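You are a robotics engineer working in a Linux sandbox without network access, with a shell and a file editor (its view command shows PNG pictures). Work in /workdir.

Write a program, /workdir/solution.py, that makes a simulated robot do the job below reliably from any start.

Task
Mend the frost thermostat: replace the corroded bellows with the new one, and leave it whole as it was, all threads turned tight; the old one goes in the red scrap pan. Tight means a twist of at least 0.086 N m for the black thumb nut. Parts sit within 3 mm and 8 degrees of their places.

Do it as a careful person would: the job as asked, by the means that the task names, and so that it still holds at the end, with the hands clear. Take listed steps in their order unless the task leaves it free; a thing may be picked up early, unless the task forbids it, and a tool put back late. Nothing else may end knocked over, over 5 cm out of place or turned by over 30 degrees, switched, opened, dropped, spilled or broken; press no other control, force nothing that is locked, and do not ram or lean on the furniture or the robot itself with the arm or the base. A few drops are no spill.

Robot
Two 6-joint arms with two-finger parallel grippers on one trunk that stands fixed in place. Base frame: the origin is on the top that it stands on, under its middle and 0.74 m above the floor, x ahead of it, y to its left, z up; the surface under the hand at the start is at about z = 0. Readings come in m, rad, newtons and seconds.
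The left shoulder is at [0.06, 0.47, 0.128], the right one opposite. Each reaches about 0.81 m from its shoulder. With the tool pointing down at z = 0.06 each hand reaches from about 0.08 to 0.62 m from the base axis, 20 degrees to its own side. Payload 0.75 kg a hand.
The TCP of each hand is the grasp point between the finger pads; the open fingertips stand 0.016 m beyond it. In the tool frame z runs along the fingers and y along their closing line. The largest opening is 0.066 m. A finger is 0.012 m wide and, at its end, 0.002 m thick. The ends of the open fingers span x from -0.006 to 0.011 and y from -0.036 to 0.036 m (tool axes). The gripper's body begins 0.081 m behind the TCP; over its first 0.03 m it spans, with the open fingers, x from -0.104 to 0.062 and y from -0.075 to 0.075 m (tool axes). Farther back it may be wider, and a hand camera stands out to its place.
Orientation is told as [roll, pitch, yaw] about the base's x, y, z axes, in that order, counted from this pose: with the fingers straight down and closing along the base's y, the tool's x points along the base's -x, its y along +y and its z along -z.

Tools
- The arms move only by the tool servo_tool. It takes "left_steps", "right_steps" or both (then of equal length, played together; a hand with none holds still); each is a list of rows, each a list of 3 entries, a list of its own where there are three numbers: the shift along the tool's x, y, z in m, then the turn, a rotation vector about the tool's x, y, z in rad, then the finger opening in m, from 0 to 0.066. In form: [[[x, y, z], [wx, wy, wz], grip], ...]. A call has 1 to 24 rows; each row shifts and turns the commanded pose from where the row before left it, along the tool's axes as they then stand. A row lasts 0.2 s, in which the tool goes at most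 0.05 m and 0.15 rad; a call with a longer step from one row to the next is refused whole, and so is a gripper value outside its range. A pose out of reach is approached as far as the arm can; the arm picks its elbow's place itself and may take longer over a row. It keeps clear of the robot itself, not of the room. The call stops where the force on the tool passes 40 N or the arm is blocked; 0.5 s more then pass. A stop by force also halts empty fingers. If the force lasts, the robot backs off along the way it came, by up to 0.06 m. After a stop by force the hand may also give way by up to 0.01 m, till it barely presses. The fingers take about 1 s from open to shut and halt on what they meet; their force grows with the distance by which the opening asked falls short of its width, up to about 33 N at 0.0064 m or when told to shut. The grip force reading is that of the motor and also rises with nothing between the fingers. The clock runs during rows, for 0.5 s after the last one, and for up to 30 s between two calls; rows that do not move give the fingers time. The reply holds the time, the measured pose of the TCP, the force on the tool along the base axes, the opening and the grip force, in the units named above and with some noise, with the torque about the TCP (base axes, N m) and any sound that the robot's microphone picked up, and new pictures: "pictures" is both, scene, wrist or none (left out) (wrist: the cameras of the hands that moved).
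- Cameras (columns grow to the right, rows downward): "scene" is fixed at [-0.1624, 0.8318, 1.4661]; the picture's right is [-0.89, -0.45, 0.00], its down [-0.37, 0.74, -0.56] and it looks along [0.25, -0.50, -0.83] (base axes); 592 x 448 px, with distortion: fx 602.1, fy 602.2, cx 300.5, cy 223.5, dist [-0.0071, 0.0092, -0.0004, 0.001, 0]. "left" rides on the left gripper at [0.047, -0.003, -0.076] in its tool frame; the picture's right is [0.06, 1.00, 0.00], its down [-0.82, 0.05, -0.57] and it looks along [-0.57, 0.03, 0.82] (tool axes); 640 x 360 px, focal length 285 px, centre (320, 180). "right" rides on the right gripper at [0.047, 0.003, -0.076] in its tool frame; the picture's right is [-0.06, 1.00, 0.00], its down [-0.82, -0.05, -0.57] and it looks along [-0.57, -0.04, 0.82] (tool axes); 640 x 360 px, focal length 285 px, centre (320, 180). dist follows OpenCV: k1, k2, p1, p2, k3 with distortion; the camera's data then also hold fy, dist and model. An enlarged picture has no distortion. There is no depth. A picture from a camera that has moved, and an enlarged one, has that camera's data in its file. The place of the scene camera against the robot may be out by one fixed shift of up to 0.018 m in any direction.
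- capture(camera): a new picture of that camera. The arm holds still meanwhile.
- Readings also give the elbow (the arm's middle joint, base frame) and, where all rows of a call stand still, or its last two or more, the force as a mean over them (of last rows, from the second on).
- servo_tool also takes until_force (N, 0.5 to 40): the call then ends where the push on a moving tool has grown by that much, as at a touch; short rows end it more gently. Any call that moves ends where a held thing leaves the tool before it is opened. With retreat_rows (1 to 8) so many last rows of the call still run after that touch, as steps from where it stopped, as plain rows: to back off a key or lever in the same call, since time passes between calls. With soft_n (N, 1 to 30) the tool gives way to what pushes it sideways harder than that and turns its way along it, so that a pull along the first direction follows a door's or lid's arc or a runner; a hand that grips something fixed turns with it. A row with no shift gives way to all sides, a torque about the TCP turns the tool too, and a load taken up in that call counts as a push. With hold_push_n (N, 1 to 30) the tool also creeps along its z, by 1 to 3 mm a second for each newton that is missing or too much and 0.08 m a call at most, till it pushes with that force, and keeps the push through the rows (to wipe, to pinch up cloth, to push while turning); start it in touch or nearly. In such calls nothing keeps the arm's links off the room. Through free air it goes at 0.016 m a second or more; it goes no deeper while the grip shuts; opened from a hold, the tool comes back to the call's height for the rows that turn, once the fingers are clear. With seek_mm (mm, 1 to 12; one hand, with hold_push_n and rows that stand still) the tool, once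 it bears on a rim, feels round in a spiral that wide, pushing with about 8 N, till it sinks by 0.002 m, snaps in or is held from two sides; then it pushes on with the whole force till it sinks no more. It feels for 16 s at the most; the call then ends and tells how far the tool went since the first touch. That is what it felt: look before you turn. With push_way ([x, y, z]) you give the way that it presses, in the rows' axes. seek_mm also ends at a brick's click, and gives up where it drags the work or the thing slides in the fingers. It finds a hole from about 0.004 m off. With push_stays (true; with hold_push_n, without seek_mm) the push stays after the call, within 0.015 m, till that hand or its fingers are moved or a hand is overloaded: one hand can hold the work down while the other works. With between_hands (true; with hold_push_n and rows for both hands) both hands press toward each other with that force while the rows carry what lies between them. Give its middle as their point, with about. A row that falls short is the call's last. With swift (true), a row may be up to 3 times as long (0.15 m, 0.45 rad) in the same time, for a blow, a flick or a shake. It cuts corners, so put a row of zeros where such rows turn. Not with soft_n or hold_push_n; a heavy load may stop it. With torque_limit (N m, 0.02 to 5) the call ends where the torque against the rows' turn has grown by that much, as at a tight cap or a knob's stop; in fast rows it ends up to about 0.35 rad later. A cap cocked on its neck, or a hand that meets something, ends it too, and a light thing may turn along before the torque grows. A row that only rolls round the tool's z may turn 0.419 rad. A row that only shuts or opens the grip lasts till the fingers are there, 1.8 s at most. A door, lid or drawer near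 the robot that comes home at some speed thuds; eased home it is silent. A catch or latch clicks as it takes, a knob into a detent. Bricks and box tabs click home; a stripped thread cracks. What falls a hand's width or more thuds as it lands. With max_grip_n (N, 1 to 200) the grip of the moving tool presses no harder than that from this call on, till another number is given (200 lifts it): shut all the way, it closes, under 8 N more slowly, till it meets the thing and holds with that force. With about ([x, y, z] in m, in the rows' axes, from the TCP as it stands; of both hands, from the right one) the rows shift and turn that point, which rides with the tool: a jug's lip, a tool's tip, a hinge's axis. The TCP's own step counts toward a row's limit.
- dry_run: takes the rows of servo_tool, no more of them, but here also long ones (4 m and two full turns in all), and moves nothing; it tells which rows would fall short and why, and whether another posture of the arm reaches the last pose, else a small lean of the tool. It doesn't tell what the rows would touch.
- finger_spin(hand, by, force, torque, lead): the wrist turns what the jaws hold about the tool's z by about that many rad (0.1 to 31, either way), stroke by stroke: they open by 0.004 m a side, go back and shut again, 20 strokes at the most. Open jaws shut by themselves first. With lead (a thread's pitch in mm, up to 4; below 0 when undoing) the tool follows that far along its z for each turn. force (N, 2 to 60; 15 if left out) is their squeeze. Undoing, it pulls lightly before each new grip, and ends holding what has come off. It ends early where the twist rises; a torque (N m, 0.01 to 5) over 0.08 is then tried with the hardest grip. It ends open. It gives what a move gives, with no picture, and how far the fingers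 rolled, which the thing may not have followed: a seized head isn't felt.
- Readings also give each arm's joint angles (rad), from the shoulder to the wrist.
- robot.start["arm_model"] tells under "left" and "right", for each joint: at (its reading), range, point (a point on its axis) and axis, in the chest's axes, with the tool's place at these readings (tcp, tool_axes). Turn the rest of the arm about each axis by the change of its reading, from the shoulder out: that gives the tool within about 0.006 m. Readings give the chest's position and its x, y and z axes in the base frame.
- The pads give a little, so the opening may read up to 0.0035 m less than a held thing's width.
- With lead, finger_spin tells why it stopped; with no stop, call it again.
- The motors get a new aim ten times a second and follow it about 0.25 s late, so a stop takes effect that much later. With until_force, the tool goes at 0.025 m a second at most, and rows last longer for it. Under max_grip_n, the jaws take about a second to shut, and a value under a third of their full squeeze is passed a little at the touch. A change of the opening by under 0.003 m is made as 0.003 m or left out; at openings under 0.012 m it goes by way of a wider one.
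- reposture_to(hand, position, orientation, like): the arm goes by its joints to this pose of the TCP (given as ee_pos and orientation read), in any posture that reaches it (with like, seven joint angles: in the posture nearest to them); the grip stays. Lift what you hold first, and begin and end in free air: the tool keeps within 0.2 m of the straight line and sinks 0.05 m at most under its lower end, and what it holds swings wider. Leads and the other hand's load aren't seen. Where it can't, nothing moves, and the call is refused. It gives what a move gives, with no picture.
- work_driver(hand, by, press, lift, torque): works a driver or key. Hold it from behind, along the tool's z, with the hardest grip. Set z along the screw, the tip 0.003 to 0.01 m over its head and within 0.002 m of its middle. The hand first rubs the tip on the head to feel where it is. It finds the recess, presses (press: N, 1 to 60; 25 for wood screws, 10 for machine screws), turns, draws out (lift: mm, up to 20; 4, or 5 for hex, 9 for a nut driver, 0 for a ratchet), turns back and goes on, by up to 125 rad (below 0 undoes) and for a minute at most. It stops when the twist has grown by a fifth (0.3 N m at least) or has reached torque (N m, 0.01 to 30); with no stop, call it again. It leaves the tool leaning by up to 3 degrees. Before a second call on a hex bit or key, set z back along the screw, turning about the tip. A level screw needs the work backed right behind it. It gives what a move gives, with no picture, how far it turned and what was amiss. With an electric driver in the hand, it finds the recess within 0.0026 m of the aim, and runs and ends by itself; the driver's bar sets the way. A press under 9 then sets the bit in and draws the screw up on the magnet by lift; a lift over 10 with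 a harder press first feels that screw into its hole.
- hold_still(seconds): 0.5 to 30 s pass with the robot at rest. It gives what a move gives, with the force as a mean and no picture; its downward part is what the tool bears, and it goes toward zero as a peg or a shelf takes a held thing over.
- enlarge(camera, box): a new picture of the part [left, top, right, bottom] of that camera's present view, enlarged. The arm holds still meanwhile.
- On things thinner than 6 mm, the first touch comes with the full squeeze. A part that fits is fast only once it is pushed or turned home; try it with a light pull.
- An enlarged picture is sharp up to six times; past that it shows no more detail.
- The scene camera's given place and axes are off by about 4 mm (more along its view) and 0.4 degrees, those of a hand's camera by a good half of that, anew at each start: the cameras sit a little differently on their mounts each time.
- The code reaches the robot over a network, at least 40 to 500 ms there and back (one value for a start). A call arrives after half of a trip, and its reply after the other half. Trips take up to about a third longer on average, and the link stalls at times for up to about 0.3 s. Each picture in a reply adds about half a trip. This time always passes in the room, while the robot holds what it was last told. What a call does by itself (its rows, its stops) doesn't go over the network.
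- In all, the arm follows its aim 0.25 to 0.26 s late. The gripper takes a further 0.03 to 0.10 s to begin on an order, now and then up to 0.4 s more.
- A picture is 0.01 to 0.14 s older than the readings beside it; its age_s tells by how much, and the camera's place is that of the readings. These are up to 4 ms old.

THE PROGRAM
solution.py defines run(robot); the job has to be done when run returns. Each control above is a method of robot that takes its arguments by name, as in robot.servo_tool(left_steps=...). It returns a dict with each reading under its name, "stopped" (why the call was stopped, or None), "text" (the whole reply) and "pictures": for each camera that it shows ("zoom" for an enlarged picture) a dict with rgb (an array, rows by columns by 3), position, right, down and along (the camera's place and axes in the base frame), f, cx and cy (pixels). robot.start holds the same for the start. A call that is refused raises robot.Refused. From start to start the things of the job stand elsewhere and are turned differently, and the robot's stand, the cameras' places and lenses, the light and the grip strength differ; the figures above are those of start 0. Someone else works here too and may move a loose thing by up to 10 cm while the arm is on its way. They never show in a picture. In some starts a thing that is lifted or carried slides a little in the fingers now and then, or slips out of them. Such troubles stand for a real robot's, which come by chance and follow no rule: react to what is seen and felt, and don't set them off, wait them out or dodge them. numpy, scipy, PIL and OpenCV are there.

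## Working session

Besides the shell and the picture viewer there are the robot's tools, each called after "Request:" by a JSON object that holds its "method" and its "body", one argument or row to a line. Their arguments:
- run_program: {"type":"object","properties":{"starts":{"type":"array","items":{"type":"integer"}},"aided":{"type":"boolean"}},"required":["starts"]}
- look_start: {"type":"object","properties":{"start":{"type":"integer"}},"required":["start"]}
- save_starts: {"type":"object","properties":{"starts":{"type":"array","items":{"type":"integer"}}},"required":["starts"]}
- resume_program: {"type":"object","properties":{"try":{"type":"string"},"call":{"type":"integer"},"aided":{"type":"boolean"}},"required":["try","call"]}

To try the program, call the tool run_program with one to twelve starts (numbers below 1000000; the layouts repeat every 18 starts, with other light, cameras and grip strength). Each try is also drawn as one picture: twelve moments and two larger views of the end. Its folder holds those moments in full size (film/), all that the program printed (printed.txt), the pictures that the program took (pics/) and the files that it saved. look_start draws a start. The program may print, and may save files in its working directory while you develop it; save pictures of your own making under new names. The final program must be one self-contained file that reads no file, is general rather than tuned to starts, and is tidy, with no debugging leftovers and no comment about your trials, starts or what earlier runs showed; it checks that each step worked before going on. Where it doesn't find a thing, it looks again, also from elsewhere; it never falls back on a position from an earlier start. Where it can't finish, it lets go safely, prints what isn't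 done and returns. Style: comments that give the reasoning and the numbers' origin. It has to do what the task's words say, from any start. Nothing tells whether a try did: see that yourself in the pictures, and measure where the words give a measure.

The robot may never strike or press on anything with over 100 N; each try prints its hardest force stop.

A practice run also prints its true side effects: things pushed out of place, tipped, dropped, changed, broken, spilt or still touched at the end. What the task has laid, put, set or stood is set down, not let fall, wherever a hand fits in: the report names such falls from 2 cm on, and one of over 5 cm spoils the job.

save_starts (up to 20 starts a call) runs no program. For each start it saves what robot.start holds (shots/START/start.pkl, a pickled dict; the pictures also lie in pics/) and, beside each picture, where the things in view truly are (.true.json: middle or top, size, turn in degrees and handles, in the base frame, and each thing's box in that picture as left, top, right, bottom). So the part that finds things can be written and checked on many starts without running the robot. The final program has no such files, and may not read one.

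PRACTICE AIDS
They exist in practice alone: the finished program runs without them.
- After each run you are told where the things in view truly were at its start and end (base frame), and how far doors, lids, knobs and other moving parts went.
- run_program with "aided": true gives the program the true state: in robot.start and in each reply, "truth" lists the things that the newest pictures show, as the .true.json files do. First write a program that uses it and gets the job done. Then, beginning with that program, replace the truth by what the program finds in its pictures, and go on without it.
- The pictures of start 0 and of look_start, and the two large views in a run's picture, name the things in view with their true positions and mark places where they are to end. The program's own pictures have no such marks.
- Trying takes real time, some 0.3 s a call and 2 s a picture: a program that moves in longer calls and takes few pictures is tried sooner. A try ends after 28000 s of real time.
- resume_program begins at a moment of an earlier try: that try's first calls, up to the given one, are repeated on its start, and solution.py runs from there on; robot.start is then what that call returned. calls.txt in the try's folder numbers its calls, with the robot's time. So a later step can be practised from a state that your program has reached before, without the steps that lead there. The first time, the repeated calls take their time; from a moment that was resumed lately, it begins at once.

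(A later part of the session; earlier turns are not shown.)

```bash
cd /workdir; cat src/50_skills.py
```

```text
# ---------------------------------------------------------------- looking, taking and putting

LEAN = 40 * DEG          # a hand that leans further than this when it puts something down comes too near the table


class Worker(Planner):
    def __init__(self, robot, things):
        super().__init__(robot, things)
        self.lost, self.tries = [], 0

    def load(self, arm):
        return next((thing for thing in self.all_things if thing.parent is arm), None)

    def stand(self, thing, doubt, height=0.0):
        """Take a thing to stand upright under where it was last known."""
        self.put(thing, None, flat(*thing.T[:2, 3], yaw_of(thing.T), height), STANDING + doubt)

    def miss(self, thing):
        """Note that a thing has to be searched for. Returns the trouble to raise."""
        self.lost += [thing] * (thing not in self.lost)
        return Trouble("the %s is not where it was" % thing.name)

    def check_hold(self, arm):
        thing = self.load(arm)
        if thing and arm.width < arm.hold.width - 4 * MM:
            self.stand(thing, spread(20, 0, 0, 20))
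            raise self.miss(thing)

    def travel(self, arm, angles, opening=None):
        if angles is None:
            raise Trouble("the %s arm cannot reach that far" % arm.name)
        opening = arm.opening if opening is None else opening
        if self.gaps(arm, [arm.q], opening).min() > 0:       # or else the fingers would strike something, and must wait
            arm.opening = opening
        for again in range(3):
            if arm.astray:
                arm.resync()
            arm.stride(*self.route(arm, angles), speed=0.12 if self.load(arm) else 0.2, dwell=2)
            self.check_hold(arm)
            # Friction and weight do not explain this much lag or ease.
            arm.astray |= np.abs(arm.q - angles).max() > 3 * DEG or not again and np.abs(arm.ease - SAG).max() > 1.45 * DEG
            if not arm.astray:
                arm.opening = opening
                return
        raise Trouble("the %s arm is held up on its way" % arm.name)

    def retire(self, arm):
        if arm.opening > 0 and np.abs(arm.q - arm.rest).max() > 4 * DEG:
            self.travel(arm, arm.rest)

    def rise(self, arm, mm, speed=0.03):
        start = arm.T
        arm.stride(*[arm.angles_for(raised(start, part)) for part in np.linspace(0, mm, 2 + int(abs(mm) / 25))[1:]], speed=speed, dwell=2)
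        self.check_hold(arm)

    # ---- looking

    def play_of(self, thing):
        A = adjoint(inv(thing.local) @ PADS)
        return A @ PLAY @ A.T

    def look(self, arm, thing):
        """Look at a thing with all that it is part of, and at what the hand holds."""
        picture, root, load = self.picture(arm.camera), thing.root, self.load(arm)
        for other in self.things:
            if other.parent is None and other.loose:
                self.loosen(other, level(other.T, spread(0.3, 0, 0, 0.3)))
        if load:
            self.loosen(load, 0.2 * self.play_of(load))
            self.confirm(picture, load, 40 * self.play_of(load), 0.5)
        if root is not self.landmark:
            self.observe(picture, self.family(self.landmark), 0.65)
        if root is not arm and not self.confirm(picture, root, level(root.T, spread(6, 0, 0, 5))):
            raise self.miss(root)
        return picture

    def confirm(self, picture, thing, slack, need=0.6):
        """Does the picture fit with the thing being where it was thought to be, or within slack of that?"""
        if self.observe(picture, self.family(thing), unseen=0.8):
            return True
        self.loosen(thing, slack)
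        # A jolt may have cocked the loose parts on it.
        return (self.observe(picture, self.family(thing), need, unseen=0.8)
                or thing is self.landmark and self.observe(picture, [thing], 0.75))

    def bring_camera(self, point, distance):
        """Move the empty hand that can do so best to where it sees a point. Returns that arm, if there is one."""
        views = [(cost, arm, T) for arm in self.arms if arm.opening > 0 for cost, T in self.viewpoints(arm, point, distance)[:2]]
        for _, arm, T in sorted(views, key=lambda view: view[0]):
            with suppress(Trouble):
                self.retire(arm.other)
                self.travel(arm, arm.reach(T), OPEN)
                return arm
        return None

    def search(self, thing, centre, radii, fallen=False):
        """Look for a thing from where the cameras are and then from other places, in ever wider circles."""
        def cameras(radius):
            yield min((arm.camera for arm in self.arms), key=lambda camera: norm(camera.T[:2, 3] - centre))
            for ring in (0, 0.6 * radius):
                for bearing in np.arange(0, 2 * np.pi, np.pi / 3) if ring else (0,):
                    arm = self.bring_camera(np.r_[centre + ring * np.array([np.cos(bearing), np.sin(bearing)]), 0], 0.26)
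                    if arm:
                        yield arm.camera
                yield self.scene
        return any(self.locate(thing, [self.picture(camera)], centre, radius, fallen, enlarge=True)
                   for radius in radii for camera in cameras(radius))

    def find_again(self, thing):
        """What was moved by someone else lies within 10 cm; what has fallen may have rolled further."""
        return self.search(thing, thing.T[:2, 3], (0.14, 0.3), fallen=True)

    def review(self):
        """See whether each loose thing is still where it was."""
        for thing in self.things:
            arm = thing.parent is None and thing.loose and thing.margin < 5 * MM and self.bring_camera(thing.T[:3, 3], 0.24)
            if arm and not self.confirm(self.picture(arm.camera), thing, level(thing.T, spread(6, 0, 0, 5))):
                self.miss(thing)

    # ---- taking

    def hover(self, arm, thing, G, grip):
        """Bring the open hand over the place where it will hold a thing."""
        self.retire(arm.other)
        for _ in range(4):
            self.travel(arm, arm.reach(raised(thing.T @ G, grip.rise)), grip.opening)
            self.look(arm, thing)
            off = gap(arm.T, raised(thing.T @ G, grip.rise))
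            print("   hover", off[:3] / MM, off[3:] / DEG, arm.ease / DEG)  # DEV
            if norm(off[:3]) < 6 * MM and norm(off[3:]) < 3 * DEG:
                return

    def reach_round(self, arm, thing, G, grip):
        self.hover(arm, thing, G, grip)
        arm.settle(raised(thing.T @ G, grip.rise), 1.2, 2)
        arm.stride(*[arm.angles_for(raised(thing.T @ G, mm)) for mm in (grip.rise / 2, 2)], speed=0.04)
        arm.settle(thing.T @ G, 0.8, 3, free=False)

    def shut_on(self, arm, thing, grip):
        arm.hold = grip
        arm.grip(0, max_grip_n=grip.force)
        self.loosen(thing.root, spread(0.7, 0, 0, 1))
        print("   shut", thing.name, "%.4f" % arm.width)  # DEV
        if abs(arm.width - grip.width) > 3 * MM:
            trouble = self.miss(thing.root)
            raise self.miss(thing) if thing.is_round and arm.width < 8 * MM else trouble     # a small part may have fallen off

    def leave(self, arm):
        """Stop pressing, open the hand, and draw it up and off unless the other one is in the way."""
        arm.push([0, 0, -2])
        arm.opening = arm.hold.opening
        if arm.hold.centre:      # a finger may lie under the part, and would tip it over again
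            arm.stride(arm.angles_for(arm.T @ shift(z=-20)), speed=0.03)
        if self.gaps(arm, [arm.angles_for(raised(arm.T, arm.hold.rise))], arm.opening)[1] > -8 * MM:
            self.rise(arm, arm.hold.rise, 0.06)
        else:
            arm.push([0, 0, 0])

    def take(self, arm, thing):
        """From now on the thing rides with the hand; the fingers have centred it and set it square between them."""
        held = inv(arm.T) @ thing.T
        closing = held[1, :3]
        square = closing * [1, 1, 0] / norm(closing[:2]) if thing.is_round and not arm.hold.centre else np.round(closing)
        held[:3, :3], held[1, 3] = held[:3, :3] @ rot(np.cross(square, closing)), -square[2] * arm.hold.centre
        self.put(thing, arm, held, RIGID)
        self.lost = [other for other in self.lost if other is not thing]
        self.loosen(thing, 2 * self.play_of(thing))

    def choose_hold(self, thing, grip, goals=()):
        """The arm and the hand's pose that suit a thing best where it is, and one of the goals too if that can be."""
        ways = self.holds(thing, grip)
        best = (np.inf, *ways[0][1:]) if ways else (np.inf, None, None)
        for cost, arm, G in ways if goals else ():
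            if cost < best[0] - 0.3:
                best = min(best, (cost + self.best_goal(arm, grip, G, goals)[0], arm, G), key=lambda way: way[0])
        return best[1:]

    def grasp(self, thing, goals=()):
        for grip in () if thing in self.lost else thing.grips + [grip.narrow for grip in thing.grips]:
            arm, G = self.choose_hold(thing, grip, goals)
            if arm:
                self.reach_round(arm, thing, G, grip)
                self.shut_on(arm, thing, grip)
                return arm
        self.miss(thing)
        raise Hidden("no hand can get at the %s" % thing.name)

    def pick(self, thing, goals=()):
        arm = self.grasp(thing, goals)
        height = thing.clear if thing.T[2, 3] > 8 * MM else 15
        self.take(arm, thing)
        self.rise(arm, height)

    def fetch(self, thing, goals):
        """Get a thing into a hand that can take it to one of the goals. Returns that arm and that goal."""
        for _ in range(4):
            if thing.parent not in self.arms:
                self.pick(thing, goals)
            arm = thing.parent
            cost, goal = self.best_goal(arm, arm.hold, inv(thing.local), goals)
            if cost < np.inf:
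                return arm, goal
            self.park(arm, goal[:2, 3])      # for the other hand, or for another hold
        raise Trouble("no hand can take the %s to its place" % thing.name)

    # ---- putting down

    def set_down(self, arm, goal, floor=0.0):
        """Stand the held thing on the table or in a tray. The hand aims a little too low; the soft joints give."""
        thing = self.load(arm)
        self.travel(arm, arm.reach(raised(goal @ inv(thing.local), 18)))
        self.look(arm, thing)
        arm.stride(*[arm.angles_for(raised(goal @ inv(thing.local), mm)) for mm in (6, -5)], speed=0.025, free=False)
        self.check_hold(arm)
        print("     lower ->", (inv(goal) @ thing.T)[:3, 3] / MM, rotvec((inv(goal) @ thing.T)[:3, :3]) / DEG, "F", arm.force)  # DEV
        if (thing.T - goal)[2, 3] > 6 * MM and self.tries < 2:
            self.rise(arm, 15)
            raise Trouble("something is in the way of the %s" % thing.name)
        self.stand(thing, spread(2, 1, 0, 2), floor)
        self.leave(arm)
        if tilt_of(goal) < 5 * DEG:
            self.look(arm, thing)
        elif not self.find_again(thing):
            raise self.miss(thing)

    def turns(self, thing, goal, step=30):
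        return [goal @ flat(0, 0, turn * DEG) for turn in range(0, 360, step if thing.is_round else 360)]

    def parking(self, arm, thing, near):
        """A free spot close by where this hand can put the thing down.

        What was picked up lying is put down as upright as the hand allows, and then rights itself or is taken anew.
        """
        G = inv(thing.local)
        pointing = -G[:3, 2]
        axis, tilt = np.cross(pointing, [0, 0, 1]), np.arccos(np.clip(pointing[2], -1, 1))
        rest = thing.resting(rot(axis / norm(axis) * (tilt - LEAN))) if tilt > LEAN + 9 * DEG else np.eye(4)
        tips = apply(rest @ G, np.vstack([finger(side, arm.hold.opening) for side in (-1, 1)]))
        rest = raised(rest, max(1 - tips[:, 2].min() / MM, 0))
        for room in (30 * MM, 12 * MM):
            best = (np.inf, None)
            for spot in self.free_spots(thing, near, room):
                distance = norm(spot[:2, 3] - near) / 0.04
                if distance > best[0] - 0.3 - 3 * bool(arm.hold.centre):
                    break
                if norm(arm.kin.to_wrist(raised(spot @ rest @ G, arm.hold.rise))) < STRETCH + 0.15 * thing.is_round * np.sin(min(tilt, LEAN)):
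                    cost, goal = self.best_goal(arm, arm.hold, G, [T @ rest for T in self.turns(thing, spot, 90)])
                    best = min(best, (cost + distance, goal), key=lambda way: way[0])
            if best[0] < np.inf:
                return best[1]
        raise Trouble("there is no room to put down the %s" % thing.name)

    def park(self, arm, near):
        self.set_down(arm, self.parking(arm, self.load(arm), near))

    # ---- when something goes wrong

    def attempt(self, step):
        """Do a step. Each one goes on from whatever state it finds, so after trouble it is simply begun again."""
        troubles = []
        while len(troubles) < 8 and sum(isinstance(trouble, Hidden) for trouble in troubles) < 2:
            self.tries = len(troubles)
            try:
                if troubles:
                    self.recover()
                return step()
            except (Trouble, self.robot.Refused, ValueError) as trouble:
                print("   TROUBLE", trouble if isinstance(trouble, Trouble) else traceback.format_exc())  # DEV
                troubles.append(trouble if isinstance(trouble, Trouble) else Trouble(trouble))
        raise troubles[-1]

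    def let_go(self):
        """Find out what the hands still hold, and open those that carry nothing."""
        reply = self.robot.hold_still(seconds=1.5)      # for fingers to shut and for what fell to come to rest
        for arm in self.arms:
            arm.read(reply)
            with suppress(Trouble):
                self.check_hold(arm)
        for arm in sorted(self.arms, key=lambda arm: -arm.T[2, 3]):
            if arm.opening == 0 and not self.load(arm):
                self.leave(arm)
                if arm.other.opening == 0 and not self.load(arm.other):
                    self.retire(arm)

    def recover(self):
        self.let_go()
        if self.tries > 1 and not self.lost:
            self.review()
        self.lost = [thing for thing in self.lost if not self.find_again(thing)]

    def stand_down(self):
        """Put down whatever is held and take the hands out of the way."""
        if any(arm.opening == 0 for arm in self.arms):
            self.let_go()
        for arm in self.arms:
            if self.load(arm):
                self.park(arm, arm.T[:2, 3])
        for arm in sorted(self.arms, key=lambda arm: -arm.T[2, 3]):
            self.retire(arm)
```

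```bash
cd /workdir; sed -n 1,300p src/60_job.py
```

```text
# ---------------------------------------------------------------- the job

TURN = 2 * np.pi
FLAT = TURN / 8          # the nut grips like an octagon, whose corners lie along the plate when it is tight
# The widths are what the fingers read on each part. The hollow bellows is held lightly, the rest with the full squeeze.
BELLOWS_GRIPS = [Grip(36.8, 7, 45, 15, middle=13), Grip(12.5, 9, 30, 15, (0, 180), (0,)).by_faces(12.5)]
BRIDGE_GRIPS = [Grip(23.2, 8.5, 35, 200, (90, 270), (0, 12, 24, -12), middle=15.5),
                Grip(7, -2, 30, 200, (0, 180), (0, 20, -20), (24, -24)).by_faces(4, (0, 180))]
NUT_GRIPS = [Grip(14.2, 3, 30, 200, range(0, 360, 45), (0,), pad=0, middle=4.8), Grip(8.7, -2, 25, 200, (0, 180), (0,)).by_faces(5)]
COVER_GRIPS = [Grip(55.3, 25, 62, 200, (0, 180), (0, 15, 30, 45, -15, -30), (6, -6, 18, -18, 30, 42))]
KNOB_GRIPS = [Grip(31, 5, 30, 200, tilts=(0, 12, 24, 36, 46, -12, -24), middle=11), Grip(18, 2, 35, 200, (0, 180), (0,)).by_faces(9.5)]
PLATE_GRIPS = [Grip(55.3, 2.5, 45, 200, (0, 180), (0, 15, 30, -15, -30), (-10, 10, 30, -30))]
SPINDLE_GRIP = Grip(4.6, 28.3, 25, 200, tilts=(0, 15, 30, 45, -15, -30))


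class Job(Worker):
    def __init__(self, robot):
        on_its_side, upside_down = [(0, 90, 0)], [(0, 180, 0)]
        self.plate = Thing("thermostat", PLATE, PLATE_GRIPS, look_alike=180)
        self.old, self.new = (Thing(name, solids, BELLOWS_GRIPS, clear=42, is_round=True, home=shift(AXIS, 0, 11), topples=topples)
                              for name, solids, topples in (("corroded bellows", OLD_BELLOWS, on_its_side),
                                                            ("new bellows", NEW_BELLOWS, on_its_side + upside_down)))
        self.bridge = Thing("bridge", BRIDGE, BRIDGE_GRIPS, clear=24, look_alike=180, home=shift(AXIS, 0, 33), topples=[(90, 0, 0), (109, 0, 0)])
        self.nuts = [Thing("thumb nut", NUT, NUT_GRIPS, clear=16, is_round=True, home=shift(x, 0, 41) @ flat(0, 0, FLAT / 2), topples=on_its_side)
                     for x in STUDS]
        self.cover = Thing("cover", COVER, COVER_GRIPS, clear=66, look_alike=180, home=shift(0, 0, 10))
        self.knob = Thing("knob", KNOB, KNOB_GRIPS, clear=20, is_round=True, home=shift(AXIS, 0, 58), topples=[(0, 111, 0)] + upside_down)
        self.tray, self.pan = Thing("spares tray", SPARES_TRAY, margin=4, look_alike=90), Thing("scrap pan", SCRAP_PAN, margin=4, look_alike=90)
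        self.leaflet, card = Thing("leaflet", PROP, margin=15), Thing("card", CARD, margin=15)
        foot, post = Thing("post's foot", POST_FOOT, margin=10), Thing("post", POST, margin=10)
        parts = [self.old, self.bridge, self.cover, self.knob, *self.nuts]
        super().__init__(robot, [self.plate, *parts, self.new, self.tray, self.pan, self.leaflet, card, foot, post])
        for part in parts:
            self.put(part, self.plate, part.home, FITTED)
        self.put(card, self.leaflet, CARD_PLACE, RIGID)
        self.put(foot, None, np.eye(4), RIGID)
        self.put(post, foot, POST_PLACE, RIGID)
        foot.loose = False
        self.turns_up = {nut: 0.0 for nut in self.nuts}      # from tight
        self.stiff = set()                                   # the nuts that do not turn under a light press
        self.snapped = []                                    # the push fits that have been pressed home again
        self.silent = set()                                  # those that have been pressed without a snap
        self.origin = self.bench = None                      # where the thermostat belongs, and where it is worked on
        self.dial = Dial()

    # ---- finding the things

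    def survey(self):
        for arm in self.arms:
            # Back along its own length the arm meets nothing, wherever the things stand.
            arm.stride(np.r_[arm.q[0], arm.rest[1:5], arm.q[5]], arm.rest, speed=0.15)
        wanted, scene, evidence = (self.plate, self.tray, self.pan), self.picture(self.scene), 0
        for station in range(len(self.arms[0].lookouts)):
            for arm in self.arms if station else ():
                arm.stride(arm.lookouts[station])
            pictures = [scene] + [self.picture(arm.camera) for arm in self.arms]
            for thing in wanted:
                if thing.local is not None or self.locate(thing, pictures[station > 0:], np.array([0.15, 0]), 0.55):
                    for picture in pictures[station > 0:]:
                        self.observe(picture, self.family(thing), 0.72)
            evidence = self.find_leaflet(pictures, evidence)
            if all(thing.local is not None for thing in wanted):
                break
        for thing in wanted:
            if thing.local is None and not self.search(thing, np.array([0.2, 0]), (0.35,)):
                raise Trouble("the %s is not to be found" % thing.name)

    def find_leaflet(self, pictures, evidence):
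        def faces_robot(places):
            return np.cos(np.arctan2(places[:, 1], places[:, 0] - 0.1) - places[:, 2] - np.pi / 2) > 0.6

        fit, T = self.candidates(self.leaflet, pictures, np.array([0.15, 0]), 0.7, allowed=faces_robot)[0]
        if fit > max(evidence, 0.4):
            self.put(self.leaflet, None, T, STANDING + spread(15, 0, 0, 3))
            for picture in pictures:
                self.observe(picture, self.family(self.leaflet))
        return max(fit, evidence)

    def circle(self, arm):
        """Look at the thermostat from three unlike sides, and yield each picture."""
        def novelty(T):
            return min((norm(gap(S, T)[3:]) + 3 * norm((S - T)[:3, 2]) for S in seen), default=0)

        self.retire(arm.other)
        seen = []
        for _ in range(3):
            views = self.viewpoints(arm, apply(self.plate.T, [0, 0, 0.05]), 0.19)
            if views:
                seen.append(min(views, key=lambda view: view[0] - novelty(view[1]))[1])
                self.travel(arm, arm.reach(seen[-1]), OPEN)
                yield self.look(arm, self.plate)

    def inspect(self):
        """See the things from close by. Views from unlike sides show how each camera and each joint is off."""
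        for arm in self.arms:
            list(self.circle(arm))
        self.origin = self.bench = self.plate.T
        arm = self.bring_camera(self.tray.T[:3, 3], 0.24)
        if arm:
            self.look(arm, self.tray)
        if not self.search(self.new, self.tray.T[:2, 3], (0.08, 0.2)):
            raise Trouble("the %s is not to be found" % self.new.name)

    def look(self, arm, thing):
        """Any look that has the knob in it also serves to learn its setting, or later to read it."""
        picture, knob = super().look(arm, thing), self.knob
        if knob.parent is thing.root is self.plate and not self.snapped:
            self.dial.learn(picture, knob, self.things)
        elif knob.parent is arm or knob.parent is None and thing is knob:
            knob.local = knob.local @ flat(0, 0, self.dial.read(picture, knob, self.things))
        return picture

    def is_home(self, part):
        """A nut cannot lie that near its stud without being on it, if only on the tip."""
        off = inv(self.plate.T @ part.home) @ part.T
        aside, up, tilt = (6, 11, 20) if part in self.nuts else (2.5, 3.5, 5)
        return (norm(off[:2, 3]) < aside * MM and -3 * MM < off[2, 3] < up * MM and tilt_of(off) < tilt * DEG
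                and (part.is_round or abs(yaw_of(off)) < 5 * DEG))

    def fit_on(self, part):
        """From now on the part rides with the plate, turned as it is."""
        turn = yaw_of(inv(self.plate.T @ part.home) @ part.T) * part.is_round
        height = np.clip(self.turns_up.get(part, 0), 0, THREAD) * PITCH
        self.put(part, self.plate, part.home @ flat(0, 0, turn, height), FITTED)

    def find_again(self, thing):
        before, was_on = thing.T, thing.parent is self.plate
        found = super().find_again(thing)
        self.dial.reach = 180 if thing is self.knob else self.dial.reach
        if found and thing is self.plate and self.origin is not None:
            # The hands can only have swung it about a stud. If neither has stayed, someone has given it a new place.
            if min(norm(((thing.T - before) @ nut.home)[:2, 3]) for nut in self.nuts) > 25 * MM:
                self.origin, self.bench = (thing.T @ inv(before) @ T for T in (self.origin, self.bench))
        elif found and thing.home is not None and self.is_home(thing):
            if thing in self.nuts and not was_on:
                self.turns_up[thing] = THREAD
            self.fit_on(thing)
        return found

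    # ---- moving the whole thermostat

    def supposing(self, T, cost):
        """What cost() would be with the thermostat standing at T."""
        before, self.plate.local = self.plate.local, T
        try:
            return cost() if self.room_at(self.plate, T) > 5 * MM else np.inf
        finally:
            self.plate.local = before

    def slide(self, goal):
        """Slide the thermostat to a goal, by its cover if that is on. Tells if a hand could do that."""
        part = self.cover if self.cover.parent is self.plate else self.plate
        grip = part.grip
        ways = [(cost + self.supposing(goal, lambda: self.strain(arm, part.T @ G, grip.opening, grip.rise)), arm, G)
                for cost, arm, G in self.holds(part, grip)]
        cost, arm, G = min(ways, key=lambda way: way[0], default=(np.inf, None, None))
        if cost == np.inf:
            return False
        self.reach_round(arm, part, G, grip)
        self.shut_on(arm, part, grip)
        start, step = arm.T, gap(arm.T, goal @ inv(self.plate.T) @ arm.T)
        held = inv(start) @ self.plate.T
        arm.stride(*[arm.angles_for(raised(moved(start, part * step), mm)) for part, mm in ((0.3, 1), (0.7, 1), (1, -1))], speed=0.03, free=False)
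        self.plate.local = arm.T @ held
        self.stand(self.plate, spread(3, 0, 0, 2))
        self.leave(arm)
        self.look(arm, self.plate)
        return True

    def with_room(self, plan, limit):
        """The outcome of plan(), which begins with its cost. If that is over the limit, a place close by may suit better."""
        outcome = plan()
        for distance in (35, 80) if outcome[0] > limit else ():
            places = [flat(*(self.origin[:2, 3] + rot([0, 0, turn * FLAT])[:2, 0] * distance * MM), yaw_of(self.origin)) for turn in range(8)]
            cost, place = min(((self.supposing(T, lambda: plan()[0]), T) for T in places + [self.origin]), key=lambda way: way[0])
            if cost < outcome[0] - 3 and self.slide(place):
                self.bench, outcome = place, plan()
            if outcome[0] < np.inf:
                break
        return outcome

    def put_back(self):
        """The work may have moved the thermostat; more than a little of that is undone."""
        for _ in range(3):
            off = inv(self.origin) @ self.plate.T
            if norm(off[:2, 3]) < 20 * MM and abs(yaw_of(off)) < 12 * DEG:
                return
            step = gap(self.plate.T, self.origin)
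            if not any(self.slide(moved(self.plate.T, part * step)) for part in (1, 0.6, 0.3)):
                raise Trouble("the %s cannot be moved back" % self.plate.name)

    # ---- pulling off the push fits

    def hold_cover_and(self, thing, grip, pull):
        """One hand on the cover and the other on a part above it. Returns the arms in that order."""
        def plan():
            cost, *holds = self.two_holds(self.cover, thing, grip, pull, 5 * MM * min(self.tries, 3))
            return cost + sum(self.remoteness(nut) for nut in self.nuts), *holds

        cost, first, H, G = self.with_room(plan, 12)
        if cost == np.inf:
            raise Trouble("two hands cannot get at the %s" % self.plate.name)
        for arm, part, hold, its_grip in ((first, self.cover, H, self.cover.grip), (first.other, thing, G, grip)):
            self.reach_round(arm, part, hold, its_grip)
            self.shut_on(arm, part, its_grip)
        return first, first.other

    def pull_off(self, arm, thing):
        """The thermostat stands loose, so the other hand presses down a little harder than this one pulls."""
        holder = arm.other
        self.take(arm, thing)
        angles, holder_angles, start, arm.heard, holder.heard = arm.q, holder.q, (arm.T - holder.T)[2, 3], "", ""
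        for force in range(6, 31, 4):        # friction adds some 7 N to the reading, and at 40 N the robot stops
            stopped = holder.push([0, 0, -min(force + 4, 25)], holder_angles) or arm.push([0, 0, force], angles)
            print("   pull", force, arm.force, holder.force, ((arm.T - holder.T)[2, 3] - start) / MM, arm.width, holder.width)  # DEV
            free = "pop" in arm.heard + holder.heard or (arm.T - holder.T)[2, 3] - start > 2.5 * MM
            if free or stopped:
                break
        arm.push([0, 0, 0])
        holder.push([0, 0, 0])
        if not free:
            self.fit_on(thing)
            raise Trouble("the %s does not come off" % thing.name)

    def take_off_knob(self):
        if self.knob.parent is self.plate:
            holder, arm = self.hold_cover_and(self.knob, self.knob.grip, -18)
            self.pull_off(arm, self.knob)
            self.rise(arm, self.knob.clear)
            self.lay_aside(self.knob)
            self.retire(arm)
            self.leave(holder)
        self.lay_aside(self.knob)

    def take_off_cover(self):
        if self.cover.parent is self.plate:
            arm, holder = self.hold_cover_and(self.bridge, SPINDLE_GRIP, 18)
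            self.pull_off(arm, self.cover)
            self.leave(holder)
            self.retire(holder)
            self.rise(arm, self.cover.clear - self.above(self.cover))
        self.lay_aside(self.cover)

    def lay_aside(self, thing):
        """Bring a part to the bare table, from its place or from wherever it has fallen."""
        if thing.parent not in self.arms and (thing in self.lost or self.room_at(thing, flat(*thing.T[:2, 3], yaw_of(thing.T))) < 3 * MM):
            self.pick(thing)
        if thing.parent in self.arms:
            self.park(thing.parent, thing.T[:2, 3])

    # ---- threads

    def remoteness(self, nut):
        """A cost for a nut that even the nearer arm has to stretch for; a nearly straight arm steers badly."""
        return (max(min(norm(arm.kin.to_wrist(nut.T @ nut.grip.poses[0][1])) for arm in self.arms) - 0.545, 0) / 0.01) ** 2

    def strokes(self, nut):
        """The arm that can best turn a nut, and between which angles of its last joint."""
        def way(arm):
            cost, G = min(((self.strain(arm, nut.T @ G, nut.grip.opening, nut.grip.rise), G) for _, G in nut.grip.poses), key=lambda way: way[0])
            low, high = self.roll_range(arm, nut.T @ G, nut.grip.opening)
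            return cost + self.remoteness(nut) / 2 + (6 / (high - low - FLAT / 2) if high - low > FLAT else np.inf), arm, low, high

        cost, *best = self.with_room(lambda: min(map(way, self.arms), key=lambda way: way[0]), 6)
        if cost == np.inf:
            raise Trouble("there is no room to turn the %s" % nut.name)
        return best

    def grip_nut(self, arm, nut, start, end):
        """Shut the fingers on two flats of a nut, for a stroke of the last joint from about start towards end."""
        holds = [(arm.kin.roll_sign * q[5], G) for _, G in nut.grip.poses for q in [arm.reach(nut.T @ G)] if q is not None]
        holds = sorted((hold for hold in holds if -0.02 < (hold[0] - start) / (end - start) < 1), key=lambda hold: abs(hold[0] - start))
        if not holds:
            raise Trouble("no hand can get at the %s" % nut.name)
        roll, G = holds[0]
        if arm.opening > 0:
            self.hover(arm, nut, holds[:5][-1][1], nut.grip)     # a look from the other side shows where the hand's own axis is
            self.reach_round(arm, nut, G, nut.grip)
        else:
            # The press has slid the fingertips down to the bridge. They must not sink beside it when they open.
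            arm.push([0, 0, 2])
            arm.opening = 25 * MM
            arm.nudge(nut.T @ flat(0, 0, yaw_of(inv(nut.T) @ arm.T) + np.pi) @ nut.grip.poses[0][1])
            arm.roll(roll - arm.roll_angle, 0.4)
            self.look(arm, nut)
            arm.settle(nut.T @ G, 0.5, 4)
        self.shut_on(arm, nut, nut.grip)

    def twist(self, arm, nut, angle, press, **options):
        """One stroke, clockwise if positive. Tells if the nut has held against it.

        The press keeps the thermostat from turning along. Under it the hand strays, so it aims back to where the work began.
        """
        start, roll, strayed = self.plate.T, arm.roll_angle, ((self.plate.T - self.bench) @ nut.home)[:3, 3] * [1, 1, 0]
        back = -strayed * min(0.6, 2.5 * MM / (norm(strayed) + 1e-9)) * (0.3 < self.turns_up[nut] < THREAD - 1)
        arm.push([0, 0, -press], arm.angles_for(pose(None, back) @ arm.T))
        stopped = arm.roll(angle, **options)
        angle = arm.roll_angle - roll
```

```bash
cd /workdir; sed -n 301,600p src/60_job.py; cat dev/hook.py dev/r1.py dev/mk.sh
```

```text
        self.turns_up[nut] -= angle / TURN
        self.fit_on(nut)
        self.follow(arm, nut, angle)
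        swing = wrap(yaw_of(inv(start) @ self.plate.T) + angle / 2) - angle / 2
        self.turns_up[nut] -= swing / TURN
        swung = abs(swing) > 8 * DEG
        self.bench = self.plate.T if swung else self.bench
        nut.local = nut.local @ flat(0, 0, yaw_of(inv(nut.T) @ arm.T) + np.pi)
        print("   stroke %.2f" % self.turns_up[nut], arm.force, arm.torque, (inv(nut.T) @ arm.T)[:3, 3] / MM, "%.4f" % arm.width, "strayed", strayed[:2] / MM, swing / DEG)  # DEV
        return bool(stopped) or swung

    def follow(self, arm, nut, angle):
        """See where the thermostat is after a stroke; it may have swung along about the stud by any part of the angle."""
        stud, doubt = self.plate.T @ nut.home, spread(1.5, 0, 0, 2)
        self.loosen(self.plate, doubt)
        with suppress(Trouble):
            return self.look(arm, nut)
        picture, swings = self.picture(arm.camera), -np.sign(angle) * np.arange(-20 * DEG, abs(angle) + 20 * DEG, 10 * DEG)
        guesses = [Guess(0, stud @ flat(0, 0, swing) @ inv(nut.home), STANDING + 4 * doubt, picture) for swing in swings]
        self.put(self.plate, None, self.rank(self.plate, guesses, 0.1)[0].T, STANDING + doubt)
        self.lost.remove(self.plate)
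        return self.look(arm, nut)

    def comes_away(self, arm, part):
        """Lift a part a little and see whether the thermostat stays behind. If not, lower it again."""
        arm.push([0, 0, 0])
        start, place, standing = arm.T, part.local, self.plate.T
        self.take(arm, part)
        for height in (12, 26):
            arm.settle(raised(start, height), 1.5, 3, free=False)
            self.check_hold(arm)
            # The picture is fitted from both guesses: that the thermostat hangs from the hand, and that it stands.
            picture, fits = self.picture(arm.camera), []
            for T, doubt in ((arm.T @ inv(start) @ standing, spread(2, 1, 2, 2)), (standing, STANDING + spread(1.5, 0, 0, 1.5))):
                self.put(self.plate, None, T, doubt)
                fits.append(self.fit(picture, self.family(self.plate)).share)
            print("   lift %.2f %.2f" % tuple(fits), (arm.T - start)[2, 3] / MM)  # DEV
            if abs(fits[1] - fits[0]) > 0.2 and max(fits) > 0.7:
                break
        if fits[1] > max(fits[0] - 0.1, 0.55):
            return True
        self.put(part, self.plate, place, FITTED)
        self.loosen(self.plate, spread(2, 0, 0, 3))
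        arm.settle(start, 1, 3, free=False)
        return False

    def unscrew(self, nut):
        if nut.parent is self.plate:
            self.turn_off(nut, *self.strokes(nut))
        with suppress(Hidden):       # a nut that has rolled under the bridge must wait till that is off
            self.lay_aside(nut)

    def turn_off(self, nut, arm, low, high):
        stuck = int(not 0.1 < self.turns_up[nut] < THREAD - 0.3)
        for _ in range(60):
            if stuck and self.turns_up[nut] > THREAD - 0.3:
                # A nut that has been let go on the stud's tip catches again, and has to be turned on before it turns off.
                self.grip_nut(arm, nut, low, high)
                self.turns_up[nut], stuck = THREAD, 0
                self.twist(arm, nut, min(high - arm.roll_angle, np.pi), 6, torque_limit=0.12)
            self.grip_nut(arm, nut, high, low)
            stroke, to_go = arm.roll_angle - low, (THREAD - self.turns_up[nut]) * TURN
            # So the thread is made to end in the middle of a stroke.
            stroke = to_go - stroke / 2 if 0.7 * stroke < to_go < 1.3 * stroke else min(stroke, max(to_go, 0) + np.pi)
            # The table holds about 0.14 N m under a press of 6 N, and twice that under 22 N.
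            press, limit = (22, 0.25) if stuck or nut in self.stiff else (6, 0.12)
            held = self.twist(arm, nut, -min(stroke, FLAT if stuck else TURN), press, torque_limit=limit)
            stuck = stuck + 1 if held else 0
            if held:
                self.stiff.add(nut)
            if self.turns_up[nut] > THREAD - 0.3 * held and self.comes_away(arm, nut):
                self.stiff.discard(nut)
                return
            if stuck > 4:
                break
        raise Trouble("the %s does not come off" % nut.name)

    def screw_on(self, nut):
        if nut.parent is not self.plate:
            self.insert(nut, 8.5)
            self.turns_up[nut] = THREAD
            self.fit_on(nut)
        arm, low, high = self.strokes(nut)
        sticks = stops = 0
        for _ in range(70):
            if arm.opening > 0 or arm.roll_angle > high - (FLAT if stops == 0 else FLAT / 3):
                self.grip_nut(arm, nut, low, high)
            if self.turns_up[nut] > 0.45:
                sticks += self.twist(arm, nut, min(high - arm.roll_angle, (self.turns_up[nut] - 0.35) * TURN), 6, torque_limit=0.12)
            else:
                # A stop comes a quarter second late, hence the slow rows. Two stops running at well over 0.086 N m: it is tight.
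                stopped = self.twist(arm, nut, min(high - arm.roll_angle, 39 * DEG), 12, step=1.8 * DEG, torque_limit=0.14)
                stops = stops + 1 if stopped else 0
            if stops == 2:
                self.leave(arm)
                self.look(arm, nut)
                return
            if sticks == 3:                      # it is cocked on the thread: off with it, and anew
                self.turn_off(nut, arm, low, high)
                break
            if self.turns_up[nut] < -0.6:        # it should be down by now, if it has taken the thread at all
                if self.comes_away(arm, nut):
                    break
                self.turns_up[nut] = 0.45
        raise Trouble("the %s does not get tight" % nut.name)

    # ---- the bellows

    def scrap_old(self):
        while not (self.old.parent is None and (np.abs(inv(self.pan.T) @ self.old.T)[:3, 3] < [0.05, 0.05, 0.024]).all()):
            arm, goal = self.fetch(self.old, self.turns(self.old, self.pan.T @ shift(z=TRAY_FLOOR)))
            in_pan = inv(self.pan.T) @ goal
            self.travel(arm, arm.reach(raised(goal @ inv(self.old.local), 45)))
            self.look(arm, self.pan)
            self.set_down(arm, flat(*(self.pan.T @ in_pan)[:2, 3], yaw_of(goal), TRAY_FLOOR * MM), TRAY_FLOOR * MM)

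    def clear_plate(self):
        for part in [self.new] * (self.new.parent is not None) + self.nuts:
            self.lay_aside(part)

    # ---- putting it together

    def align(self, arm, thing, home):
        """Bring a part over its place on the plate, going by pictures that show both."""
        def target():
            return raised(self.plate.T @ home @ inv(thing.local), thing.clear)

        def edges_in_view(T):
            shapes = [(part.solids, inv(T @ arm.camera.local) @ part.T) for part in self.family(self.plate)]
            return sum(len(picture.edges(shapes + [(thing.solids, inv(arm.camera.local) @ thing.local)], i)[0]) for i in range(len(shapes)))

        # The part hides much of the plate, so look first from the side that shows most for the least way.
        self.retire(arm.other)
        picture, frame, views = self.look(arm, thing), flat(0, 0, yaw_of(target())), []
        for aside in [(0, 0), (-15, 0), (-30, 0), (40, 0), (0, 35), (0, -35), (0, 65), (0, -65)]:
            T = pose(None, (frame @ shift(*aside))[:3, 3]) @ target()
            if arm.reach(T) is not None and self.gaps(arm, [arm.reach(T)], arm.width, True).min() > 0:
                views.append((edges_in_view(T) / (1 + norm(aside) / 60), T))
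        self.travel(arm, arm.reach(max(views, key=lambda view: view[0], default=(0, target()))[1]))
        self.look(arm, self.plate)
        if norm(gap(arm.T, target())[:2]) > 8 * MM:
            self.travel(arm, arm.reach(target()))
        arm.settle(target(), 1.0, 3)
        self.look(arm, self.plate)

    def above(self, thing):
        """How many mm a part is above its place."""
        return (inv(self.plate.T) @ thing.T - thing.home)[2, 3] / MM

    def insert(self, thing, entry):
        """Start a part on its studs, seat or spindle, which it meets `entry` mm above its place. Returns the arm."""
        goal = self.plate.T @ thing.home
        arm, goal = self.fetch(thing, [goal] if thing is self.knob else self.turns(thing, goal))     # the knob keeps its setting
        home = inv(self.plate.T) @ goal
        self.align(arm, thing, home)
        for miss in range(9):
            # The holes leave about 1.3 mm of play. After a miss, try a little further out each time, all round.
            aside = flat(0, 0, 2.4 * miss) @ shift(0.2 * miss) @ flat(0, 0, -2.4 * miss)
            arm.come_down(raised(self.plate.T @ home @ aside @ inv(thing.local), entry + 3), 0.6)
            arm.go_on(self.above(thing) - entry + 6)
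            self.check_hold(arm)
            if arm.force[2] > 9:      # in free air it reads up to 7 N; a touch may have cocked the part in the fingers
                self.loosen(thing, 4 * self.play_of(thing))
            self.look(arm, self.plate)
            print("   insert", (inv(self.plate.T @ home) @ thing.T)[:3, 3] / MM, rotvec((inv(self.plate.T @ home) @ thing.T)[:3, :3]) / DEG, "F", arm.force)  # DEV
            if self.above(thing) < entry - 2:
                return arm
            self.rise(arm, 5)
        self.rise(arm, thing.clear - self.above(thing))
        self.park(arm, self.plate.T[:2, 3])
        raise Trouble("the %s does not go on" % thing.name)

    def seat(self, part, entry):
        """Set a part in its place, let go, and see that it has stayed there."""
        if part.parent is self.plate:
            return
        arm = self.insert(part, entry)
        arm.go_on(self.above(part) + 4)
        print("   seated", self.above(part), arm.force)  # DEV
        self.fit_on(part)
        self.leave(arm)
        if not self.sits(part, self.look(arm, part)):
            self.put(part, None, part.T, STANDING)
            raise self.miss(part)

    def sits(self, part, picture):
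        """Does the picture show a loose part in its place?"""
        self.loosen(part, spread(2, 2, 3, 2))
        sits = self.observe(picture, [part], 0.4) and self.is_home(part)
        print("   placed", part.name, sits, "%.2f" % self.share, (inv(part.home) @ part.local)[:3, 3] / MM, rotvec((inv(part.home) @ part.local)[:3, :3]) / DEG)  # DEV
        self.fit_on(part)
        return sits

    def check_inside(self):
        unsure = [self.new, self.bridge]
        for arm in sorted(self.arms, key=lambda arm: norm((arm.T - self.plate.T)[:3, 3])):
            for picture in self.circle(arm):
                unsure = [part for part in unsure if not self.sits(part, picture)]
                if not unsure:
                    return
        raise Hidden("the %s is not to be seen in its place" % unsure[0].name)

    def press_on(self, thing, entry):
        if thing.parent is self.plate and thing in self.snapped:
            return
        for arm in self.arms:
            arm.heard = ""
        if thing.parent is self.plate:
            arm = self.grasp(thing)
        else:
            arm = self.insert(thing, entry)
            arm.go_on(self.above(thing) + 2)
            if self.above(thing) > entry - 4 and arm.force[2] > 9:
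                raise Trouble("the %s does not go on" % thing.name)
        angles = arm.q
        # The robot stops at a reading of 40 N, which friction lets it reach at about 32. More takes a brief, brisk push.
        for force in (6, 11, 16, 21, 26, 31, 45):
            if "snap" in arm.heard:
                break
            arm.push([0, 0, -force], angles, 0.02 if force < 40 else 0.1)
            print("   press", force, self.above(thing), arm.force, arm.heard)  # DEV
        self.fit_on(thing)
        # With no snap heard it is looked at and pressed once more, and then tried with a light pull.
        if "snap" not in arm.heard and thing not in self.silent:
            self.silent.add(thing)
            self.put(thing, None, thing.T, STANDING)
            raise self.miss(thing)
        if "snap" not in arm.heard and self.comes_away(arm, thing):
            self.silent.discard(thing)
            raise Trouble("the %s does not snap home" % thing.name)
        self.snapped.append(thing)
        self.leave(arm)
        self.look(arm, thing)

    def steps(self):
        return [("find the things", self.survey), ("see them from close by", self.inspect),
                ("take off the knob", self.take_off_knob), ("take off the cover", self.take_off_cover),
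                ("undo one nut", lambda: self.unscrew(self.nuts[0])), ("undo the other nut", lambda: self.unscrew(self.nuts[1])),
                ("take off the bridge", lambda: self.lay_aside(self.bridge)), ("put the old bellows in the pan", self.scrap_old),
                ("clear the plate", self.clear_plate), ("seat the new bellows", lambda: self.seat(self.new, 7)),
                ("put the bridge back", lambda: self.seat(self.bridge, 15)), ("screw on one nut", lambda: self.screw_on(self.nuts[0])),
                ("screw on the other nut", lambda: self.screw_on(self.nuts[1])), ("check the inside", self.check_inside),
                ("put the cover back", lambda: self.press_on(self.cover, 11)), ("put the knob back", lambda: self.press_on(self.knob, 9.2)),
                ("leave the thermostat where it stood", self.put_back)]


def run(robot):
    job = Job(robot)
    steps, setbacks = job.steps(), 0
    try:
        while steps:
            try:
                job.attempt(steps[0][1])
                steps.pop(0)
            except Trouble:
                # A nut may have rolled under the bridge, or the bellows has jumped from its seat: take it apart and begin anew.
                if setbacks == 2 or job.new.parent is not job.plate or job.cover.parent is job.plate:
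                    raise
                job.attempt(job.stand_down)
                steps, setbacks = job.steps()[4:], setbacks + 1
        print("The thermostat is mended.")
    except Trouble as trouble:
        print("Stopped because %s. Not done: %s." % (trouble, "; ".join(what for what, _ in steps)))
    try:
        job.attempt(job.stand_down)
    except Trouble as trouble:
        print("The hands are not clear, because %s." % trouble)


# ================================================================ DEV HOOKS
import pickle, time, sys, traceback
np.set_printoptions(precision=2, suppress=True, linewidth=200)
import builtins
DEVLOG = [None]


def print(*a, **k):
    a = [F(x, 2 if np.abs(x).max() < 1 else 1) if isinstance(x, (np.ndarray, float, np.floating)) else x for x in a]
    builtins.print(*a, file=DEVLOG[0] or sys.stdout, flush=True)


def F(v, n=1):
    return ",".join("%.*f" % (n, x) for x in np.ravel(v))


TRUE_NAMES = {"thermostat": "thermostat wall plate", "cover": "vented cover", "knob": "temperature knob", "bridge": "switch bridge"}


class Spy:
    def __init__(self, robot):
        self.robot, self.start, self.Refused, self.n, self.truth, self.t = robot, robot.start, robot.Refused, 0, [], 0

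    def __getattr__(self, name):
        def call(**kw):
            r = getattr(self.robot, name)(**kw)
            self.n += 1; self.reply = r
            self.t = r.get("t", self.t)
            if r.get("truth"): self.truth = r["truth"]
            if r.get("pictures"): self.last = r
            if r.get("stopped") or "heard" in r["text"] or "as far as" in r["text"] or name in ("reposture_to", "finger_spin") or "seek_mm" in kw:
                print("   [%d]" % self.n, name, r.get("stopped"), "|", " | ".join(l for l in r["text"].split("\n") if not l.startswith(("left", "right", "chest", "t:")))[:400])
            return r
        return call


def state_of(job):
    for arm in job.arms: arm.hold_of = next((i + 100 * k for i, t in enumerate(job.all_things) for k, g in enumerate(list(t.grips) + [g.narrow for g in t.grips]) if g is arm.hold), -1) if arm.hold else None
    ix = lambda n: None if n is None else job.nodes.index(n)
    return dict(P=job.P.copy(), nodes=[{k: getattr(n, k) for k in ("aim", "ease", "ease_doubt", "offset", "opening", "told_opening", "seen_at", "q", "width", "hold_of", "astray")} if n in job.arms
                                       else (ix(n.parent), n.local) for n in job.nodes], turns=[job.turns_up[n] for n in job.nuts],
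                more=dict(origin=job.origin, bench=job.bench, dial=dict(job.dial.__dict__), snapped=[ix(n) for n in job.snapped], lost=[ix(n) for n in job.lost]))


def restore(job, d):
    job.P = d["P"].copy(); job.turns_up = dict(zip(job.nuts, d.get("turns", (0, 0))))
    for n, s in zip(job.nodes, d["nodes"]):
        if n in job.arms:
            n.__dict__.update(s); i = s.get("hold_of"); n.told_opening = s.get("told_opening", n.opening)
            n.hold = None if i is None else SPINDLE_GRIP if i < 0 else (lambda gs: gs + [g.narrow for g in gs])(job.all_things[i % 100].grips)[i // 100]
        else: n.parent, n.local = None if s[0] is None else job.nodes[s[0]], s[1]
    m = d.get("more")
    if m:
        job.origin, job.bench = m["origin"], m["bench"]; job.dial.__dict__.update(m["dial"])
        job.snapped, job.lost = [job.nodes[i] for i in m["snapped"]], [job.nodes[i] for i in m["lost"]]
    else: job.origin = job.bench = job.plate.local


def mark(job, name):
    print("MARK", name, "call", job.robot.n, "t", job.robot.t)
    pickle.dump(dict(state_of(job), call=job.robot.n), open("state_%s.pkl" % name, "wb"))


def true_of(job, thing):
    name = TRUE_NAMES.get(thing.name, thing.name)
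    c = [t for t in job.robot.truth if "centre" in t and (t["name"].endswith(name) or name == "thumb nut" and "nut" in t["name"])]
    return min(c, key=lambda t: norm(np.array(t["centre"][:2]) - thing.T[:2, 3])) if c else None


def tl(job):
    print("   truth", [(t["name"].split()[-1], [round(c * 1000) for c in t["centre"]], t["yaw"], t.get("tilt")) for t in job.robot.truth if t["name"] not in ("leaflet", "scrap pan", "red scrap pan", "spares tray")])


_picture, _observe, _COUNT = World.picture, World.observe, [0]


def picture_(self, camera, zoom_on=None):
    p = _picture(self, camera, zoom_on)
    _COUNT[0] += 1
    p.number = _COUNT[0]
    p.canvas = cv2.resize(p.rgb, None, fx=1.5, fy=1.5, interpolation=cv2.INTER_CUBIC)[..., ::-1].copy()
    cv2.drawContours(p.canvas, cv2.findContours(cv2.resize(p.hidden, None, fx=1.5, fy=1.5), cv2.RETR_LIST, cv2.CHAIN_APPROX_SIMPLE)[0], -1, (255, 128, 0), 1)
    p.path = "v_%03d_%s.jpg" % (p.number, camera.name)
    cv2.imwrite(p.path, p.canvas)
    data = dict(list(self.robot.last["pictures"].values())[0]); data["rgb"] = cv2.imencode(".png", data["rgb"])[1]
    with open("log.pkl", "ab") as f:
        pickle.dump(dict(number=p.number, call=self.robot.n, camera=camera.name, data=data, state=state_of(self), truth=self.robot.truth, zoom=zoom_on is not None), f)
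    return p


def observe_(self, picture, group, need=0.6, unseen=0.3):
    before = inv(picture.camera.T) @ group[0].T
    picture.last = None
    result = _observe(self, picture, group, need, unseen); shares = [self.share]
    if need < 1 and picture.last is not None:
        thing, ok = group[0], shares[-1] >= need
        t = true_of(self, thing)
        d = inv(before) @ inv(picture.camera.T) @ thing.T
        e = "" if t is None else "e %s %.0f" % (F((thing.T[:3, 3] - np.r_[t["centre"][:2], t["foot_top_z"][0]]) * 1000, 0), wrap(yaw_of(thing.T) - t["yaw"] * DEG) / DEG)
        arm = picture.camera.parent
        if ok or need < 0.61:
            print("  p%d c%d %s %s%s %.2f n=%d d=%s %.1f %s" % (picture.number, self.robot.n, picture.camera.name[0], thing.name.split()[-1][:6], "" if ok else " FAIL", shares[-1], len(picture.last[1]),
                  F(d[:3, 3] * 1000), norm(rotvec(d[:3, :3])) / DEG, e))
            at = np.vstack([f[1] for f in picture.last[0]])
            for a, w in zip(at, picture.last[2]):
                cv2.circle(picture.canvas, tuple(int(v) for v in ((a + .5) * 1.5 - .5) * 16), 12, (0, 0, 255) if not ok else (255, 0, 255) if w > .45 else (0, 200, 255), -1, cv2.LINE_AA, 4)
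            cv2.imwrite(picture.path, picture.canvas)
    return result


World.picture, World.observe = picture_, observe_


def begin(robot, resume=None):
    spy = Spy(robot)
    if resume is None:
        return Job(spy)
    run_dir, name = resume
    d = pickle.load(open("/workdir/runs/%s/state_%s.pkl" % (run_dir, name), "rb"))
    spy.start = pickle.load(open("/workdir/runs/%s/start.pkl" % run_dir, "rb"))
    job = Job(spy)
    restore(job, d)
    spy.n = d["call"]
    r = spy.hold_still(seconds=0.5)
    for arm in job.arms: arm.read(r)
    return job


_run = run


def whole(robot):
    """The real run(), with marks."""
    t0, jobs, attempt, steps = time.time(), [], Job.attempt, Job.steps
    pickle.dump(robot.start, open("start.pkl", "wb"))

    def steps_(self):
        out = []
        for i, (what, step) in enumerate(steps(self)):
            f = lambda step=step: step()
            f.tag = i, what
            out.append((what, f))
        return out

    def attempt_(self, step):
        jobs[:] = [self]
        i, what = getattr(step, "tag", (17, "stand down"))
        mark(self, str(i)); print("STEP", i, what, "real %.0f" % (time.time() - t0))
        return attempt(self, step)
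    Job.steps, Job.attempt = steps_, attempt_
    try:
        _run(Spy(robot))
        extra(jobs[0])
    except Exception:
        print(traceback.format_exc()); builtins.print("EXC", traceback.format_exc().strip().split("\n")[-1])
    print("END calls", jobs[0].robot.n, "pictures", _COUNT[0], "real %.0f" % (time.time() - t0))
    text = open("dev.txt").read()
    builtins.print("troubles", text.count("TROUBLE"), [l for l in text.split("\n") if l.startswith(("The ", "Stopped"))])


def run(robot):
    DEVLOG[0] = open("dev.txt", "w")
    if (RESUME, FIRST, LAST) == (None, 0, 99):
        return whole(robot)
    job = begin(robot, RESUME)
    pickle.dump(job.robot.start, open("start.pkl", "wb"))
    t0 = time.time()
    steps = job.steps()
    try:
        for i, (what, step) in enumerate(steps):
            if FIRST <= i < LAST:
                mark(job, str(i)); print("STEP", i, what, "real %.0f" % (time.time() - t0))
                job.attempt(step)
        mark(job, str(min(LAST, len(steps))))
        if LAST >= len(steps): job.attempt(job.stand_down)
        extra(job)
    except Exception:
        print(traceback.format_exc()); builtins.print("EXC", traceback.format_exc().strip().split("\n")[-1])
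    print("END calls", job.robot.n, "pictures", _COUNT[0], "real %.0f" % (time.time() - t0))


RESUME, FIRST, LAST = None, 0, 99


def extra(job):
    pass
def extra(job):
    job.robot.capture(camera="scene"); tl(job)
# usage: sh dev/mk.sh [extra file]   (dev build with hooks)
cd /workdir; cat src/*.py dev/hook.py $1 > solution.py; python3 -m py_compile solution.py
```

```bash
cd /workdir; sh dev/mk.sh /tmp/x.py; tail -12 solution.py
```

```text
def extra(job):
    pass
RESUME, FIRST, LAST = ("064_start322", "p155"), 4, 4


def extra(job):
    job.put(job.knob, None, job.knob.T, STANDING); job.lost = [job.knob]; job.silent.add(job.knob)
    job.recover()
    tl(job); print(job.knob.T[:3, 3] / MM, tilt_of(job.knob.T) / DEG, job.knob.parent, job.lost)
    for what, step in job.steps()[15:]:
        print("STEP", what); job.attempt(step)
    job.attempt(job.stand_down)
```

Request:
{"method": "resume_program", "body": {
  "try": "064_start322",
  "call": 711,
  "aided": true
}}

```text
start 322: the program ran to its end; ended at 1662 s after 37 calls; force stops 0; side effects: none; picture: runs/069_start322/film.png
truly, at the start (base frame, m): thermostat wall plate middle [0.289, -0.1, 0.025], turned -85.0 degrees; new bellows middle [0.422, 0.217, 0.015], turned -54.0 degrees; vented cover middle [0.289, -0.1, 0.034], turned -85.0 degrees; temperature knob middle [0.289, -0.108, 0.067], turned -85.0 degrees; red scrap pan top [0.29, -0.32, 0.004], turned -90.0 degrees; spares tray middle [0.422, 0.217, 0.012], turned -54.0 degrees; scrap pan middle [0.29, -0.32, 0.015], turned -90.0 degrees; leaflet middle [0.589, -0.123, 0.133], turned -109.0 degrees
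truly, at the end (base frame, m): thermostat wall plate middle [0.283, -0.105, 0.025], turned -93.0 degrees; vented cover middle [0.283, -0.105, 0.034], turned -93.0 degrees; temperature knob middle [0.283, -0.113, 0.067], turned -95.0 degrees; corroded bellows middle [0.288, -0.319, 0.015], turned -119.0 degrees; red scrap pan top [0.29, -0.32, 0.004], turned -90.0 degrees; scrap pan middle [0.29, -0.32, 0.015], turned -90.0 degrees; spares tray middle [0.422, 0.217, 0.012], turned -54.0 degrees
```

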